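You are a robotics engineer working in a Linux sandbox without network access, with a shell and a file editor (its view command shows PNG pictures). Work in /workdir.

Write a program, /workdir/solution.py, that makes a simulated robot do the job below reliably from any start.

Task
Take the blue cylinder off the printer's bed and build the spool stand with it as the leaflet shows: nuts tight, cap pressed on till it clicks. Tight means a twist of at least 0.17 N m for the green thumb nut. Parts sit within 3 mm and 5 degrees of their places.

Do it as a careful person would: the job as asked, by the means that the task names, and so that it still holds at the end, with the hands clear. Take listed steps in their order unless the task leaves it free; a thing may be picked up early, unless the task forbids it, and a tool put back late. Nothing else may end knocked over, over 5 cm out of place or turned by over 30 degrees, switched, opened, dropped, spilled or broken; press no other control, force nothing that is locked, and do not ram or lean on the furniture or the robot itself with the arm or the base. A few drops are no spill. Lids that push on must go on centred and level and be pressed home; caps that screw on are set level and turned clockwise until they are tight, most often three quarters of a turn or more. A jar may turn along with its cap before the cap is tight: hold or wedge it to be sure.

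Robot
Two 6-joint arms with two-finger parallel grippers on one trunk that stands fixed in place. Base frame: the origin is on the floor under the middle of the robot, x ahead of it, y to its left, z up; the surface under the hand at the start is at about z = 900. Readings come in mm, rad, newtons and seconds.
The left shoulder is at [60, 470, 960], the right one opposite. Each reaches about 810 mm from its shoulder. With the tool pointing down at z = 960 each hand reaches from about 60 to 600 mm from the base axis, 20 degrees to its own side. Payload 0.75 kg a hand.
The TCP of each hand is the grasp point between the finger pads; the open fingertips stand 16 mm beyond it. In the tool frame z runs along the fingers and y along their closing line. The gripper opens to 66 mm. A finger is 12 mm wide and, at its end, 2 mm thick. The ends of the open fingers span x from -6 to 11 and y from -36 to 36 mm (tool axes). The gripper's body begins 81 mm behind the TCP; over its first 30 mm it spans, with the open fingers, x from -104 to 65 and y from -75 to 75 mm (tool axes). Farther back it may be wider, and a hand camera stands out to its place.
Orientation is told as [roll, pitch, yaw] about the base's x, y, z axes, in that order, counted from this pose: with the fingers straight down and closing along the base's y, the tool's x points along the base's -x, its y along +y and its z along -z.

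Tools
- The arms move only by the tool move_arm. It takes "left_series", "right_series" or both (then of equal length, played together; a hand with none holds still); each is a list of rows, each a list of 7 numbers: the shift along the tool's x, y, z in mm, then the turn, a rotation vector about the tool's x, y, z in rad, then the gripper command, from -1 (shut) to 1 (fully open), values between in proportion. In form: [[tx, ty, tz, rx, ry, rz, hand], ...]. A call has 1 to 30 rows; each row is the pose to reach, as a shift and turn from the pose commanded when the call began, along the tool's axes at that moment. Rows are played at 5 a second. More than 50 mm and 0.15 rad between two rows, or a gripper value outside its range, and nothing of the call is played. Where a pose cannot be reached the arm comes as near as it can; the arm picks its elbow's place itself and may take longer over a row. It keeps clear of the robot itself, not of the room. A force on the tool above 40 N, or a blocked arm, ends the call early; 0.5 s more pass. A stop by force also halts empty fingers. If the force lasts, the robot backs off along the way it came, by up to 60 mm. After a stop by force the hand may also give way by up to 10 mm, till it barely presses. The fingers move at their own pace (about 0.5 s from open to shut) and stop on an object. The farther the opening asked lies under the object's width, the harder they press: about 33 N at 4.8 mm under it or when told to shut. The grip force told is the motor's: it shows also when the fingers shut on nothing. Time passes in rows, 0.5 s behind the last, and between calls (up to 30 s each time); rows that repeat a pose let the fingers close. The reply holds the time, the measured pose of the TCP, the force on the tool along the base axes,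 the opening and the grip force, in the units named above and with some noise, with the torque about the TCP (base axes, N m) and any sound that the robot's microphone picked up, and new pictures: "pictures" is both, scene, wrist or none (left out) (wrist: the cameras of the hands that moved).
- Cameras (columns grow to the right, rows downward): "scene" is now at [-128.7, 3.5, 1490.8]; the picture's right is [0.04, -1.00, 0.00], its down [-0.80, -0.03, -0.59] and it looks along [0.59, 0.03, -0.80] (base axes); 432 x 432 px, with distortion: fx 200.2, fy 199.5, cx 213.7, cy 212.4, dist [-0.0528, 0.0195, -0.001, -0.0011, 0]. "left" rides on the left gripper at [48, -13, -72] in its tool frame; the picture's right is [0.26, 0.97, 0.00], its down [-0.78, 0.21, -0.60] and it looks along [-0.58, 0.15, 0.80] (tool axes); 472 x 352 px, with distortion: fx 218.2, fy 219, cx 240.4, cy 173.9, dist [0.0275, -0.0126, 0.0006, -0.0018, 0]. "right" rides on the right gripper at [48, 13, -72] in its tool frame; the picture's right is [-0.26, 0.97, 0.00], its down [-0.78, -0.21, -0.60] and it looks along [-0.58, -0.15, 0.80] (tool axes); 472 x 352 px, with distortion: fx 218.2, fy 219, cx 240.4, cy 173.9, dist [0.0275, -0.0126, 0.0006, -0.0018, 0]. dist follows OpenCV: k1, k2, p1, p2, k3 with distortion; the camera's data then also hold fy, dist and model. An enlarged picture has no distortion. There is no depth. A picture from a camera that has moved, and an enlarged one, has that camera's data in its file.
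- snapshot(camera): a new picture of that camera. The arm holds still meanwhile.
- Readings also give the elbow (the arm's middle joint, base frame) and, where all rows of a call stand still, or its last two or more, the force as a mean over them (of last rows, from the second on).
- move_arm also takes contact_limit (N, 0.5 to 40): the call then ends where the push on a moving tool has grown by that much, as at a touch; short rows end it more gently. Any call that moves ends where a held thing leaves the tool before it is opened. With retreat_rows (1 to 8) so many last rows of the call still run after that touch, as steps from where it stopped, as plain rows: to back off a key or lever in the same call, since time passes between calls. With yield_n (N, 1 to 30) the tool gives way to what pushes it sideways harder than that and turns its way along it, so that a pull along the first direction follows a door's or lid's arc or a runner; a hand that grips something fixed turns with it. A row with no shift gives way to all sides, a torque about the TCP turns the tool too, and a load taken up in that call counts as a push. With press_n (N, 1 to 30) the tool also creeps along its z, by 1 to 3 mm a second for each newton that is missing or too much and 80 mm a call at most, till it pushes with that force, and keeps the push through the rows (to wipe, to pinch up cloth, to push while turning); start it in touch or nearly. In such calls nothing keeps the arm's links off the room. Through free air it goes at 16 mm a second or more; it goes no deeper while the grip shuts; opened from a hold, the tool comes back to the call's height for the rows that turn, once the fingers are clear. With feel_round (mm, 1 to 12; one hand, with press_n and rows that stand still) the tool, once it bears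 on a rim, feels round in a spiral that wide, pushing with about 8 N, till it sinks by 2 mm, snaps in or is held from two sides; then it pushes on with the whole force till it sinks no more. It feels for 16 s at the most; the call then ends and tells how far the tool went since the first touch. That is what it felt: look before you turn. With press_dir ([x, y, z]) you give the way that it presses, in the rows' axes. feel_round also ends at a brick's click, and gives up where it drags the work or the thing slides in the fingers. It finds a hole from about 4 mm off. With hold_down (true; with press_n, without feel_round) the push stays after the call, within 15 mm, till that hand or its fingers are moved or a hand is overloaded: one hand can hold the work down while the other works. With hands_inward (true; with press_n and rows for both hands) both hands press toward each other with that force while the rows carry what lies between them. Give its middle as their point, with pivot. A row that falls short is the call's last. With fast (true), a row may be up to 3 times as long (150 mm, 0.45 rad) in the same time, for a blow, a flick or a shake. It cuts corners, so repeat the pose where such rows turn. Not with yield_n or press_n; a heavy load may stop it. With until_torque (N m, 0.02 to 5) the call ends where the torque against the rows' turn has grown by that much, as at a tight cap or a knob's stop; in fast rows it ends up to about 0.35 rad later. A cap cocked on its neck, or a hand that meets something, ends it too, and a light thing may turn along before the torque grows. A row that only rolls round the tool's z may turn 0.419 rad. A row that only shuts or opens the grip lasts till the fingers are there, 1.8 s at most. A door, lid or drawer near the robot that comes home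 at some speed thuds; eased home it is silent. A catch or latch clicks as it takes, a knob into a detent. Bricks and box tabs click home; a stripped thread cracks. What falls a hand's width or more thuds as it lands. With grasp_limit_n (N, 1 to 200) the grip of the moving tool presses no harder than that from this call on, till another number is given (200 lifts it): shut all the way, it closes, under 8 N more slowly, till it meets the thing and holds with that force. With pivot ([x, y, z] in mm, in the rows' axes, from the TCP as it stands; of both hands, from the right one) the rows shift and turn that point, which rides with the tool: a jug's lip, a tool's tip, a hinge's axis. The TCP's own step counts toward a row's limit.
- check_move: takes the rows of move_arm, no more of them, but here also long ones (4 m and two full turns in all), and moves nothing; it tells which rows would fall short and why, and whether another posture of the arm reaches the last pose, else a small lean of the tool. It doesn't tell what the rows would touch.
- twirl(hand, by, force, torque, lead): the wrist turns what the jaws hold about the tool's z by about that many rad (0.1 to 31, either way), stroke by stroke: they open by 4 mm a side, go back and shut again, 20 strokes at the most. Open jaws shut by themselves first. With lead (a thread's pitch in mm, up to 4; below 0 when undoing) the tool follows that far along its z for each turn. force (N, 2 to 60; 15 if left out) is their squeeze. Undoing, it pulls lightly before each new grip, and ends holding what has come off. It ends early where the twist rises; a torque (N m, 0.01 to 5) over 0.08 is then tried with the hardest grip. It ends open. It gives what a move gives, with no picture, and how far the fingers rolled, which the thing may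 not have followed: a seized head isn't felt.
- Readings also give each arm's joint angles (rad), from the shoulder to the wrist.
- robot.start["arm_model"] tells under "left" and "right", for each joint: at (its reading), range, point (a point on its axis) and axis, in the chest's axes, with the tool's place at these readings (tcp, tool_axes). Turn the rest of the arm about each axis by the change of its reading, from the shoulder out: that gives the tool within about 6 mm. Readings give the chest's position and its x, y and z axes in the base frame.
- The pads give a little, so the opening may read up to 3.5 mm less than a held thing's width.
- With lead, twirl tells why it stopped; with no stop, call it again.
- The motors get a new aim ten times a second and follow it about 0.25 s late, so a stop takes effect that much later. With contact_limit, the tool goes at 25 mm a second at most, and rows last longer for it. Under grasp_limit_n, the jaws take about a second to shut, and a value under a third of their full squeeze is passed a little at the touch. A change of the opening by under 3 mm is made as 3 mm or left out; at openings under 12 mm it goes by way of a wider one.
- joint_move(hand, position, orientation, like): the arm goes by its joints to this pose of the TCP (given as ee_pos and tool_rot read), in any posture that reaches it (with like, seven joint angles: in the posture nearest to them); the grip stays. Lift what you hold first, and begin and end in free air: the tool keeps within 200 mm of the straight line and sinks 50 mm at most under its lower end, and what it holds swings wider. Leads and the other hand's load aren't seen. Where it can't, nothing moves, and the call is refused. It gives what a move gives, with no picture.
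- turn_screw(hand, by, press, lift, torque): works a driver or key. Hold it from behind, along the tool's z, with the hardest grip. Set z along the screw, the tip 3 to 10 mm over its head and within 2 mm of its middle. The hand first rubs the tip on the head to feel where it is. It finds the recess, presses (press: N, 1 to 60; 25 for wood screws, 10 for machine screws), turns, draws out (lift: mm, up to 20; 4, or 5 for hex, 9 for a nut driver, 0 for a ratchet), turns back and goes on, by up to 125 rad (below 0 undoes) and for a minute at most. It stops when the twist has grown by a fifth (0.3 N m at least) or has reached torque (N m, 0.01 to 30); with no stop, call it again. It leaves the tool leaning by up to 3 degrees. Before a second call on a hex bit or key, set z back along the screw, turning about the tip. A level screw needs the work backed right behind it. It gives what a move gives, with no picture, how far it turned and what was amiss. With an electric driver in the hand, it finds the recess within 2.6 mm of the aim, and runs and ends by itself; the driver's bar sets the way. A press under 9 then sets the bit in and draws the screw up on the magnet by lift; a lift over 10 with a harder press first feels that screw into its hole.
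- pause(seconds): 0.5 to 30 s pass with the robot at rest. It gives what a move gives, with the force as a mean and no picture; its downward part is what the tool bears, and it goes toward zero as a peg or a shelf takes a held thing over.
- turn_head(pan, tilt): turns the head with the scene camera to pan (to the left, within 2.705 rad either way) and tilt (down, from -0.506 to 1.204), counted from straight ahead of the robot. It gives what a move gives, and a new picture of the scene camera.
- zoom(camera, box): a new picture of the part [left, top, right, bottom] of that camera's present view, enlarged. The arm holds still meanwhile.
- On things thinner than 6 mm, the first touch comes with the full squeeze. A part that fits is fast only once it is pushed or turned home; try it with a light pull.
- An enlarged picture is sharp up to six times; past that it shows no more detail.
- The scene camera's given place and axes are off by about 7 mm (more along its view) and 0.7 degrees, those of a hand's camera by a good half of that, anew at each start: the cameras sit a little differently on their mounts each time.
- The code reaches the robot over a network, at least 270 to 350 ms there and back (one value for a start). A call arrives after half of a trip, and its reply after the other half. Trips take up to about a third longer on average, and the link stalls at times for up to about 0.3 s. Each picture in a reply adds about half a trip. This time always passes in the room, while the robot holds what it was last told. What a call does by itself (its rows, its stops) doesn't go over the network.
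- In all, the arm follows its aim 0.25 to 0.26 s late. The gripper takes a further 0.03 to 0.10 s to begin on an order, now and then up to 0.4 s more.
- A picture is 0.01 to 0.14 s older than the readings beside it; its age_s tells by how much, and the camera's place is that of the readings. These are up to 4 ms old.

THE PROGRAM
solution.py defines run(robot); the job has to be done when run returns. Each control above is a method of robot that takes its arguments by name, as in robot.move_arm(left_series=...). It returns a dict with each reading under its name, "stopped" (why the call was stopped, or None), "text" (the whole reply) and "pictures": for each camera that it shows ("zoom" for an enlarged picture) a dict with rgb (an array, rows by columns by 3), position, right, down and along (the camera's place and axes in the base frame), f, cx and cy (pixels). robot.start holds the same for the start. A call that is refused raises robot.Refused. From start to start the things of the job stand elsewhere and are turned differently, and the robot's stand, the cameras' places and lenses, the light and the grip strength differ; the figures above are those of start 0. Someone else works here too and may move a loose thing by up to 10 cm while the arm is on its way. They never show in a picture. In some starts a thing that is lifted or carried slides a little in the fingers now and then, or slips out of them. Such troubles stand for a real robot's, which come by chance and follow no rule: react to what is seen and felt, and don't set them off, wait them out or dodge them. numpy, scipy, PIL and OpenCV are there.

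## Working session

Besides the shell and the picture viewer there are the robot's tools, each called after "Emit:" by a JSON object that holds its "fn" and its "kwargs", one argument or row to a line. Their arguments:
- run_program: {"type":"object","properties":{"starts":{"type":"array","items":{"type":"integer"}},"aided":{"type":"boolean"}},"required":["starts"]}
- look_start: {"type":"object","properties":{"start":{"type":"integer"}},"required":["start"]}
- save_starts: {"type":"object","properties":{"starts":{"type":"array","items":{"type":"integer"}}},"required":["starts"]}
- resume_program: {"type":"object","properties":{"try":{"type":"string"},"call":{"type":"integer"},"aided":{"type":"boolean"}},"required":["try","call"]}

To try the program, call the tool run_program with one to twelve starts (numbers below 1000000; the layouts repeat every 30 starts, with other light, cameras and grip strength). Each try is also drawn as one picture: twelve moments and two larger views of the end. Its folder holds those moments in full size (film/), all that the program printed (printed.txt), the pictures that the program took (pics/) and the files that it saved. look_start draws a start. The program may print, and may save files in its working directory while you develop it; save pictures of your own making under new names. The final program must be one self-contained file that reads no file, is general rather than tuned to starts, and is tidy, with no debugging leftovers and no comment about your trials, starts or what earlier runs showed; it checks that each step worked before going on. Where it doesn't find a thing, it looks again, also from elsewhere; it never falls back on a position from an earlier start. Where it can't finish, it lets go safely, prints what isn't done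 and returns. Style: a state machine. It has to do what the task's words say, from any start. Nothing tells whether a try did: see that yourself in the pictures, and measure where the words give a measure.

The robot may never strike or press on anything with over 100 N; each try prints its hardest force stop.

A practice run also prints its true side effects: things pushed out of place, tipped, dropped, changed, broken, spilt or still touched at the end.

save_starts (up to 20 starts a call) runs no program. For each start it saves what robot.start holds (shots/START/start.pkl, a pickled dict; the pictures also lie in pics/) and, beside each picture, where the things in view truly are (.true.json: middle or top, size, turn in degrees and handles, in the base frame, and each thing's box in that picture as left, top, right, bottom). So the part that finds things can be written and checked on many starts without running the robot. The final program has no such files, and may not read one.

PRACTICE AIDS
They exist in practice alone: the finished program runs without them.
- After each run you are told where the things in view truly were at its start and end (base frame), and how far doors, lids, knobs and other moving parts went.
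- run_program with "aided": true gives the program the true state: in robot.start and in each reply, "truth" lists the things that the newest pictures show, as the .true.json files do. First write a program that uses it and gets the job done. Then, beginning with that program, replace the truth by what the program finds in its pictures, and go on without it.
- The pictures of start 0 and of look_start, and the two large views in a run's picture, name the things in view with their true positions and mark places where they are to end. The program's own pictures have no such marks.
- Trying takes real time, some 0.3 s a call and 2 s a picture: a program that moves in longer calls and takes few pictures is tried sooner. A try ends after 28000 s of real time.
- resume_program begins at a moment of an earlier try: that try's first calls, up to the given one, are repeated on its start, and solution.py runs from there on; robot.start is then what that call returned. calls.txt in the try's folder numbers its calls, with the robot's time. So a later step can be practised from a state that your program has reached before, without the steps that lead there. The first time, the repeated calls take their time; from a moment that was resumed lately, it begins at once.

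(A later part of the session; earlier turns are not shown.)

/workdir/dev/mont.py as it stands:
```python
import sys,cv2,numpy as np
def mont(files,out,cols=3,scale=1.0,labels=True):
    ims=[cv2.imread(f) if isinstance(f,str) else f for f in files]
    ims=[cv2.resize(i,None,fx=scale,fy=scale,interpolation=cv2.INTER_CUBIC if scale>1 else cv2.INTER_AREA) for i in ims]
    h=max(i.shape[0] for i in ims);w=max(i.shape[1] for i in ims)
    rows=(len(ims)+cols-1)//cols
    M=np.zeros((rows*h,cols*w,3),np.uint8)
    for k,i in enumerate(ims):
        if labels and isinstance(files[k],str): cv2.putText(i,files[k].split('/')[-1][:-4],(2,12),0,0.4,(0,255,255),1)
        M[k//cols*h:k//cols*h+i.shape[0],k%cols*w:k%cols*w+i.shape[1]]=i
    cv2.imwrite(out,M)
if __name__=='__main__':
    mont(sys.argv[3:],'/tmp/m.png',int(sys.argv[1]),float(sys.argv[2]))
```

Emit:
{"fn": "run_program", "kwargs": {
  "starts": [0,3,16,17,20,21,12,25]
}}

```text
start 0: the program ran to its end; ended at 9 s after 8 calls; force stops 0; side effects: none; picture: runs/010_start0/film.png
truly, at the start (base frame, mm): spool stand base middle [388.0, 3.0, 931.0], turned -102.0 degrees; blue cylinder middle [761.0, -267.0, 1061.0], turned -143.0 degrees; cone clamp middle [531.0, -149.0, 925.0], turned 101.0 degrees; platter bearing middle [367.0, -168.0, 906.0], turned 125.0 degrees; spool platter middle [464.0, 233.0, 926.0], turned 89.0 degrees; green thumb nut middle [329.0, 146.0, 907.0], turned -84.0 degrees; green thumb nut middle [280.0, -15.0, 907.0], turned -165.0 degrees; end cap middle [452.0, 143.0, 910.0], turned -169.0 degrees; open glue pot middle [570.0, -15.0, 909.0], turned -90.0 degrees; foam glue dabber middle [615.0, -75.0, 925.0]; sanding block middle [605.0, 240.0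, 915.0], turned -32.0 degrees; sponge middle [635.0, 95.0, 916.0]; spool stand leaflet middle [378.0, 520.0, 1033.0], turned -91.0 degrees
truly, at the end (base frame, mm): spool stand base middle [388.0, 3.0, 931.0], turned -102.0 degrees; blue cylinder middle [761.0, -267.0, 1061.0], turned -143.0 degrees; cone clamp middle [531.0, -149.0, 925.0], turned 101.0 degrees; platter bearing middle [367.0, -168.0, 906.0], turned 125.0 degrees; spool platter middle [464.0, 233.0, 926.0], turned 89.0 degrees; green thumb nut middle [329.0, 146.0, 907.0], turned -84.0 degrees; green thumb nut middle [280.0, -15.0, 907.0], turned -165.0 degrees; end cap middle [452.0, 143.0, 910.0], turned -169.0 degrees; support scrap middle [546.0, -679.0, 905.0], turned 30.0 degrees; memory stick middle [600.0, -708.0, 930.0], turned -90.0 degrees; memory stick middle [600.0, -742.0, 930.0], turned -90.0 degrees; stick rack middle [600.0, -725.0, 907.0], turned -90.0 degrees; printer purge button middle [669.0, -635.0, 1052.0], slid to -0.0 (shut 0.0, open 2.0); printer heat button middle [669.0, -603.0, 1052.0], slid to -0.0 (shut 0.0, open 2.0); printer print button middle [669.0, -571.0, 1052.0], slid to -0.0 (shut 0.0, open 2.0); printer stop button middle [669.0, -635.0, 1024.0], slid to -0.0 (shut 0.0, open 2.0)
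truly, parts that move: printer purge button slides from 0 (shut) to 2 (open) mm: -0 at the start, -0 to -0 on the way, -0 at the end; printer heat button slides from 0 (shut) to 2 (open) mm: -0 at the start, -0 to -0 on the way, -0 at the end; printer print button slides from 0 (shut) to 2 (open) mm: -0 at the start, -0 to -0 on the way, -0 at the end; printer stop button slides from 0 (shut) to 2 (open) mm: -0 at the start, -0 to -0 on the way, -0 at the end; printer bed out button slides from 0 (shut) to 2 (open) mm: -0 at the start, -0 to -0 on the way, -0 at the end

start 3: the program ran to its end; ended at 9 s after 8 calls; force stops 0; side effects: none; picture: runs/010_start3/film.png
truly, at the start (base frame, mm): spool stand base middle [416.0, -120.0, 931.0], turned 92.0 degrees; blue cylinder middle [779.0, -367.0, 1061.0], turned 32.0 degrees; cone clamp middle [536.0, -391.0, 925.0], turned -133.0 degrees; platter bearing middle [349.0, -271.0, 906.0], turned 103.0 degrees; spool platter middle [404.0, 118.0, 926.0], turned -88.0 degrees; green thumb nut middle [515.0, -226.0, 907.0], turned -45.0 degrees; green thumb nut middle [308.0, -103.0, 907.0], turned 66.0 degrees; end cap middle [501.0, 161.0, 910.0], turned 4.0 degrees; sanding block middle [605.0, 140.0, 915.0], turned -32.0 degrees; open glue pot middle [570.0, -115.0, 909.0], turned -90.0 degrees; foam glue dabber middle [615.0, -175.0, 925.0]; spool stand leaflet middle [400.0, 420.0, 1033.0], turned -90.0 degrees; sponge middle [635.0, -5.0, 916.0]; cable chain middle [705.0, -363.0, 1229.0], slid to 0.0 (shut 0.0, open 52.0)
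truly, at the end (base frame, mm): spool stand base middle [416.0, -120.0, 931.0], turned 92.0 degrees; blue cylinder middle [779.0, -367.0, 1061.0], turned 32.0 degrees; cone clamp middle [536.0, -391.0, 925.0], turned -133.0 degrees; platter bearing middle [349.0, -271.0, 906.0], turned 103.0 degrees; spool platter middle [404.0, 118.0, 926.0], turned -88.0 degrees; green thumb nut middle [308.0, -103.0, 907.0], turned 66.0 degrees; end cap middle [501.0, 161.0, 910.0], turned 4.0 degrees; support scrap middle [546.0, -779.0, 905.0], turned 30.0 degrees; printer heat button middle [669.0, -703.0, 1052.0], slid to -0.0 (shut 0.0, open 2.0); printer bed out button middle [669.0, -703.0, 1024.0], slid to -0.0 (shut 0.0, open 2.0); memory stick middle [600.0, -808.0, 930.0], turned -90.0 degrees; printer purge button middle [669.0, -735.0, 1052.0], slid to -0.0 (shut 0.0, open 2.0); printer load button middle [669.0, -703.0, 997.0], slid to -0.0 (shut 0.0, open 2.0); printer stop button middle [669.0, -735.0, 1024.0], slid to -0.0 (shut 0.0, open 2.0); printer power switch middle [667.0, -678.0, 959.0], turned to 12.0 degrees (shut -12.0, open 12.0); memory stick middle [600.0, -842.0, 930.0], turned -90.0 degrees
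truly, parts that move: cable chain slides from 0 (shut) to 52 (open) mm: 0 at the start, 0 to 0 on the way, 0 at the end; printer bed out button slides from 0 (shut) to 2 (open) mm: -0 at the start, -0 to -0 on the way, -0 at the end; printer load button slides from 0 (shut) to 2 (open) mm: -0 at the start, -0 to -0 on the way, -0 at the end; printer stop button slides from 0 (shut) to 2 (open) mm: -0 at the start, -0 to -0 on the way, -0 at the end; printer print button slides from 0 (shut) to 2 (open) mm: -0 at the start, -0 to -0 on the way, -0 at the end; printer home button slides from 0 (shut) to 2 (open) mm: -0 at the start, -0 to -0 on the way, -0 at the end; printer heat button slides from 0 (shut) to 2 (open) mm: -0 at the start, -0 to -0 on the way, -0 at the end; printer unload button slides from 0 (shut) to 2 (open) mm: -0 at the start, -0 to -0 on the way, -0 at the end

start 16: the program ran to its end; ended at 10 s after 8 calls; force stops 0; side effects: none; picture: runs/010_start16/film.png
truly, at the start (base frame, mm): spool stand base middle [368.0, -139.0, 931.0], turned -91.0 degrees; blue cylinder middle [745.0, -480.0, 1061.0], turned -106.0 degrees; cone clamp middle [481.0, -451.0, 925.0], turned -64.0 degrees; platter bearing middle [467.0, -291.0, 906.0], turned 77.0 degrees; spool platter middle [349.0, 77.0, 926.0], turned 156.0 degrees; green thumb nut middle [480.0, -142.0, 907.0], turned 99.0 degrees; green thumb nut middle [327.0, -340.0, 907.0], turned -114.0 degrees; end cap middle [491.0, 6.0, 910.0], turned 81.0 degrees; spool stand leaflet middle [400.0, 370.0, 1033.0], turned -90.0 degrees; cable chain middle [705.0, -413.0, 1229.0], slid to 0.0 (shut 0.0, open 52.0); foam glue dabber middle [615.0, -225.0, 925.0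]; open glue pot middle [570.0, -165.0, 909.0], turned -90.0 degrees
truly, at the end (base frame, mm): spool stand base middle [368.0, -139.0, 931.0], turned -91.0 degrees; blue cylinder middle [745.0, -480.0, 1061.0], turned -106.0 degrees; cone clamp middle [481.0, -451.0, 925.0], turned -64.0 degrees; platter bearing middle [467.0, -291.0, 906.0], turned 77.0 degrees; spool platter middle [349.0, 77.0, 926.0], turned 156.0 degrees; green thumb nut middle [480.0, -142.0, 907.0], turned 99.0 degrees; green thumb nut middle [327.0, -340.0, 907.0], turned -114.0 degrees; end cap middle [491.0, 6.0, 910.0], turned 81.0 degrees; support scrap middle [546.0, -829.0, 905.0], turned 30.0 degrees; printer print button middle [669.0, -721.0, 1052.0], slid to -0.0 (shut 0.0, open 2.0); printer home button middle [669.0, -721.0, 1024.0], slid to -0.0 (shut 0.0, open 2.0); printer heat button middle [669.0, -753.0, 1052.0], slid to -0.0 (shut 0.0, open 2.0); printer unload button middle [669.0, -721.0, 997.0], slid to -0.0 (shut 0.0, open 2.0)
truly, parts that move: cable chain slides from 0 (shut) to 52 (open) mm: 0 at the start, 0 to 0 on the way, 0 at the end; printer print button slides from 0 (shut) to 2 (open) mm: -0 at the start, -0 to -0 on the way, -0 at the end; printer home button slides from 0 (shut) to 2 (open) mm: -0 at the start, -0 to -0 on the way, -0 at the end; printer heat button slides from 0 (shut) to 2 (open) mm: -0 at the start, -0 to -0 on the way, -0 at the end; printer unload button slides from 0 (shut) to 2 (open) mm: -0 at the start, -0 to -0 on the way, -0 at the end

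start 17: the program ran to its end; ended at 9 s after 8 calls; force stops 0; side effects: none; picture: runs/010_start17/film.png
truly, at the start (base frame, mm): spool stand base middle [510.0, 60.0, 931.0], turned -85.0 degrees; blue cylinder middle [800.0, -272.0, 1061.0], turned -96.0 degrees; cone clamp middle [550.0, -217.0, 925.0], turned -18.0 degrees; platter bearing middle [361.0, 28.0, 906.0], turned -118.0 degrees; spool platter middle [502.0, 248.0, 926.0], turned -80.0 degrees; green thumb nut middle [342.0, -133.0, 907.0], turned -52.0 degrees; green thumb nut middle [382.0, 180.0, 907.0], turned -115.0 degrees; end cap middle [395.0, 294.0, 910.0], turned 105.0 degrees; open glue pot middle [620.0, 35.0, 909.0], turned -90.0 degrees; sanding block middle [655.0, 290.0, 915.0], turned -32.0 degrees; sponge middle [685.0, 145.0, 916.0]; foam glue dabber middle [665.0, -25.0, 925.0]; spool stand leaflet middle [440.0, 556.0, 1033.0], turned -83.0 degrees
truly, at the end (base frame, mm): spool stand base middle [510.0, 60.0, 931.0], turned -85.0 degrees; blue cylinder middle [800.0, -272.0, 1061.0], turned -96.0 degrees; cone clamp middle [550.0, -217.0, 925.0], turned -18.0 degrees; platter bearing middle [361.0, 28.0, 906.0], turned -118.0 degrees; spool platter middle [502.0, 248.0, 926.0], turned -80.0 degrees; green thumb nut middle [342.0, -133.0, 907.0], turned -52.0 degrees; green thumb nut middle [382.0, 180.0, 907.0], turned -115.0 degrees; end cap middle [395.0, 294.0, 910.0], turned 105.0 degrees; support scrap middle [596.0, -629.0, 905.0], turned 30.0 degrees; memory stick middle [650.0, -658.0, 930.0], turned -90.0 degrees; memory stick middle [650.0, -692.0, 930.0], turned -90.0 degrees

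start 20: the program ran to its end; ended at 9 s after 8 calls; force stops 0; side effects: none; picture: runs/010_start20/film.png
truly, at the start (base frame, mm): spool stand base middle [397.0, 143.0, 931.0], turned -80.0 degrees; blue cylinder middle [757.0, -162.0, 1061.0], turned -104.0 degrees; cone clamp middle [519.0, -105.0, 925.0], turned -83.0 degrees; platter bearing middle [356.0, -24.0, 906.0], turned -90.0 degrees; spool platter middle [398.0, 351.0, 926.0], turned -95.0 degrees; green thumb nut middle [269.0, 51.0, 907.0], turned 108.0 degrees; green thumb nut middle [327.0, -94.0, 907.0], turned -109.0 degrees; end cap middle [298.0, 326.0, 910.0], turned -64.0 degrees; open glue pot middle [570.0, 135.0, 909.0], turned -90.0 degrees; foam glue dabber middle [615.0, 75.0, 925.0]; sponge middle [635.0, 245.0, 916.0]; sanding block middle [605.0, 390.0, 915.0], turned -32.0 degrees; cable chain middle [705.0, -113.0, 1229.0], slid to 0.0 (shut 0.0, open 52.0)
truly, at the end (base frame, mm): spool stand base middle [397.0, 143.0, 931.0], turned -80.0 degrees; blue cylinder middle [757.0, -162.0, 1061.0], turned -104.0 degrees; cone clamp middle [519.0, -105.0, 925.0], turned -83.0 degrees; platter bearing middle [356.0, -24.0, 906.0], turned -90.0 degrees; spool platter middle [398.0, 351.0, 926.0], turned -95.0 degrees; green thumb nut middle [269.0, 51.0, 907.0], turned 108.0 degrees; green thumb nut middle [327.0, -94.0, 907.0], turned -109.0 degrees; end cap middle [298.0, 326.0, 910.0], turned -64.0 degrees; support scrap middle [546.0, -529.0, 905.0], turned 30.0 degrees; memory stick middle [600.0, -592.0, 930.0], turned -90.0 degrees; memory stick middle [600.0, -558.0, 930.0], turned -90.0 degrees; stick rack middle [600.0, -575.0, 907.0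], turned -90.0 degrees; printer purge button middle [669.0, -485.0, 1052.0], slid to -0.0 (shut 0.0, open 2.0); printer stop button middle [669.0, -485.0, 1024.0], slid to -0.0 (shut 0.0, open 2.0)
truly, parts that move: cable chain slides from 0 (shut) to 52 (open) mm: 0 at the start, 0 to 0 on the way, 0 at the end; printer purge button slides from 0 (shut) to 2 (open) mm: -0 at the start, -0 to -0 on the way, -0 at the end; printer stop button slides from 0 (shut) to 2 (open) mm: -0 at the start, -0 to -0 on the way, -0 at the end

start 21: the program ran to its end; ended at 9 s after 8 calls; force stops 0; side effects: none; picture: runs/010_start21/film.png
truly, at the start (base frame, mm): spool stand base middle [520.0, -11.0, 931.0], turned 87.0 degrees; blue cylinder middle [818.0, -310.0, 1061.0], turned -124.0 degrees; cone clamp middle [555.0, -331.0, 925.0], turned 96.0 degrees; platter bearing middle [378.0, -267.0, 906.0], turned 2.0 degrees; spool platter middle [505.0, 180.0, 926.0], turned -109.0 degrees; green thumb nut middle [385.0, -121.0, 907.0], turned -14.0 degrees; green thumb nut middle [346.0, 181.0, 907.0], turned -34.0 degrees; end cap middle [341.0, 10.0, 910.0], turned 92.0 degrees; open glue pot middle [620.0, -15.0, 909.0], turned -90.0 degrees; spool stand leaflet middle [453.0, 495.0, 1033.0], turned -92.0 degrees; foam glue dabber middle [665.0, -75.0, 925.0]
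truly, at the end (base frame, mm): spool stand base middle [520.0, -11.0, 931.0], turned 87.0 degrees; blue cylinder middle [818.0, -310.0, 1061.0], turned -124.0 degrees; cone clamp middle [555.0, -331.0, 925.0], turned 96.0 degrees; platter bearing middle [378.0, -267.0, 906.0], turned 2.0 degrees; spool platter middle [505.0, 180.0, 926.0], turned -109.0 degrees; green thumb nut middle [385.0, -121.0, 907.0], turned -14.0 degrees; green thumb nut middle [346.0, 181.0, 907.0], turned -34.0 degrees; end cap middle [341.0, 10.0, 910.0], turned 92.0 degrees; support scrap middle [596.0, -679.0, 905.0], turned 30.0 degrees; memory stick middle [650.0, -708.0, 930.0], turned -90.0 degrees

start 12: the program ran to its end; ended at 9 s after 8 calls; force stops 0; side effects: none; picture: runs/010_start12/film.png
truly, at the start (base frame, mm): spool stand base middle [422.0, -20.0, 931.0], turned 1.0 degrees; blue cylinder middle [693.0, -290.0, 1061.0], turned 89.0 degrees; cone clamp middle [469.0, -285.0, 925.0], turned 10.0 degrees; platter bearing middle [362.0, -160.0, 906.0], turned -162.0 degrees; spool platter middle [444.0, 206.0, 926.0], turned 4.0 degrees; green thumb nut middle [414.0, 98.0, 907.0], turned 39.0 degrees; green thumb nut middle [349.0, -269.0, 907.0], turned -159.0 degrees; end cap middle [326.0, 88.0, 910.0], turned 55.0 degrees; open glue pot middle [570.0, -15.0, 909.0], turned -90.0 degrees; foam glue dabber middle [615.0, -75.0, 925.0]; sponge middle [635.0, 95.0, 916.0]; sanding block middle [605.0, 240.0, 915.0], turned -32.0 degrees; cable chain middle [705.0, -263.0, 1229.0], slid to 0.0 (shut 0.0, open 52.0)
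truly, at the end (base frame, mm): spool stand base middle [422.0, -20.0, 931.0], turned 1.0 degrees; blue cylinder middle [693.0, -290.0, 1061.0], turned 89.0 degrees; cone clamp middle [469.0, -285.0, 925.0], turned 10.0 degrees; platter bearing middle [362.0, -160.0, 906.0], turned -162.0 degrees; spool platter middle [444.0, 206.0, 926.0], turned 4.0 degrees; green thumb nut middle [414.0, 98.0, 907.0], turned 39.0 degrees; green thumb nut middle [349.0, -269.0, 907.0], turned -159.0 degrees; end cap middle [326.0, 88.0, 910.0], turned 55.0 degrees; support scrap middle [546.0, -679.0, 905.0], turned 30.0 degrees; memory stick middle [600.0, -708.0, 930.0], turned -90.0 degrees; memory stick middle [600.0, -742.0, 930.0], turned -90.0 degrees; stick rack middle [600.0, -725.0, 907.0], turned -90.0 degrees; printer purge button middle [669.0, -635.0, 1052.0], slid to -0.0 (shut 0.0, open 2.0); printer heat button middle [669.0, -603.0, 1052.0], slid to -0.0 (shut 0.0, open 2.0); printer print button middle [669.0, -571.0, 1052.0], slid to -0.0 (shut 0.0, open 2.0); printer stop button middle [669.0, -635.0, 1024.0], slid to -0.0 (shut 0.0, open 2.0)
truly, parts that move: cable chain slides from 0 (shut) to 52 (open) mm: 0 at the start, 0 to 0 on the way, 0 at the end; printer power switch turns from -12 (shut) to 12 (open) degrees: 12 at the start, 12 to 12 on the way, 12 at the end; printer purge button slides from 0 (shut) to 2 (open) mm: -0 at the start, -0 to -0 on the way, -0 at the end; printer heat button slides from 0 (shut) to 2 (open) mm: -0 at the start, -0 to -0 on the way, -0 at the end; printer print button slides from 0 (shut) to 2 (open) mm: -0 at the start, -0 to -0 on the way, -0 at the end; printer stop button slides from 0 (shut) to 2 (open) mm: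 -0 at the start, -0 to -0 on the way, -0 at the end

start 25: the program ran to its end; ended at 10 s after 8 calls; force stops 0; side effects: none; picture: runs/010_start25/film.png
truly, at the start (base frame, mm): spool stand base middle [426.0, -109.0, 931.0], turned -93.0 degrees; blue cylinder middle [778.0, -386.0, 1061.0], turned 86.0 degrees; cone clamp middle [497.0, -395.0, 925.0], turned -129.0 degrees; platter bearing middle [554.0, -249.0, 906.0], turned 17.0 degrees; spool platter middle [518.0, 119.0, 926.0], turned 92.0 degrees; green thumb nut middle [390.0, 124.0, 907.0], turned 8.0 degrees; green thumb nut middle [364.0, -277.0, 907.0], turned 29.0 degrees; end cap middle [547.0, -103.0, 910.0], turned 136.0 degrees; spool stand leaflet middle [449.0, 407.0, 1033.0], turned -91.0 degrees; open glue pot middle [620.0, -115.0, 909.0], turned -90.0 degrees
truly, at the end (base frame, mm): spool stand base middle [426.0, -109.0, 931.0], turned -93.0 degrees; blue cylinder middle [778.0, -386.0, 1061.0], turned 86.0 degrees; cone clamp middle [497.0, -395.0, 925.0], turned -129.0 degrees; platter bearing middle [554.0, -249.0, 906.0], turned 17.0 degrees; spool platter middle [518.0, 119.0, 926.0], turned 92.0 degrees; green thumb nut middle [390.0, 124.0, 907.0], turned 8.0 degrees; green thumb nut middle [364.0, -277.0, 907.0], turned 29.0 degrees; end cap middle [547.0, -103.0, 910.0], turned 136.0 degrees; support scrap middle [596.0, -779.0, 905.0], turned 30.0 degrees
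```

```bash
cd /workdir; python3 dev/mont.py 5 0.75 runs/010_start{16,20,17}/pics/*zoom.png
```

```text
(no output)
```

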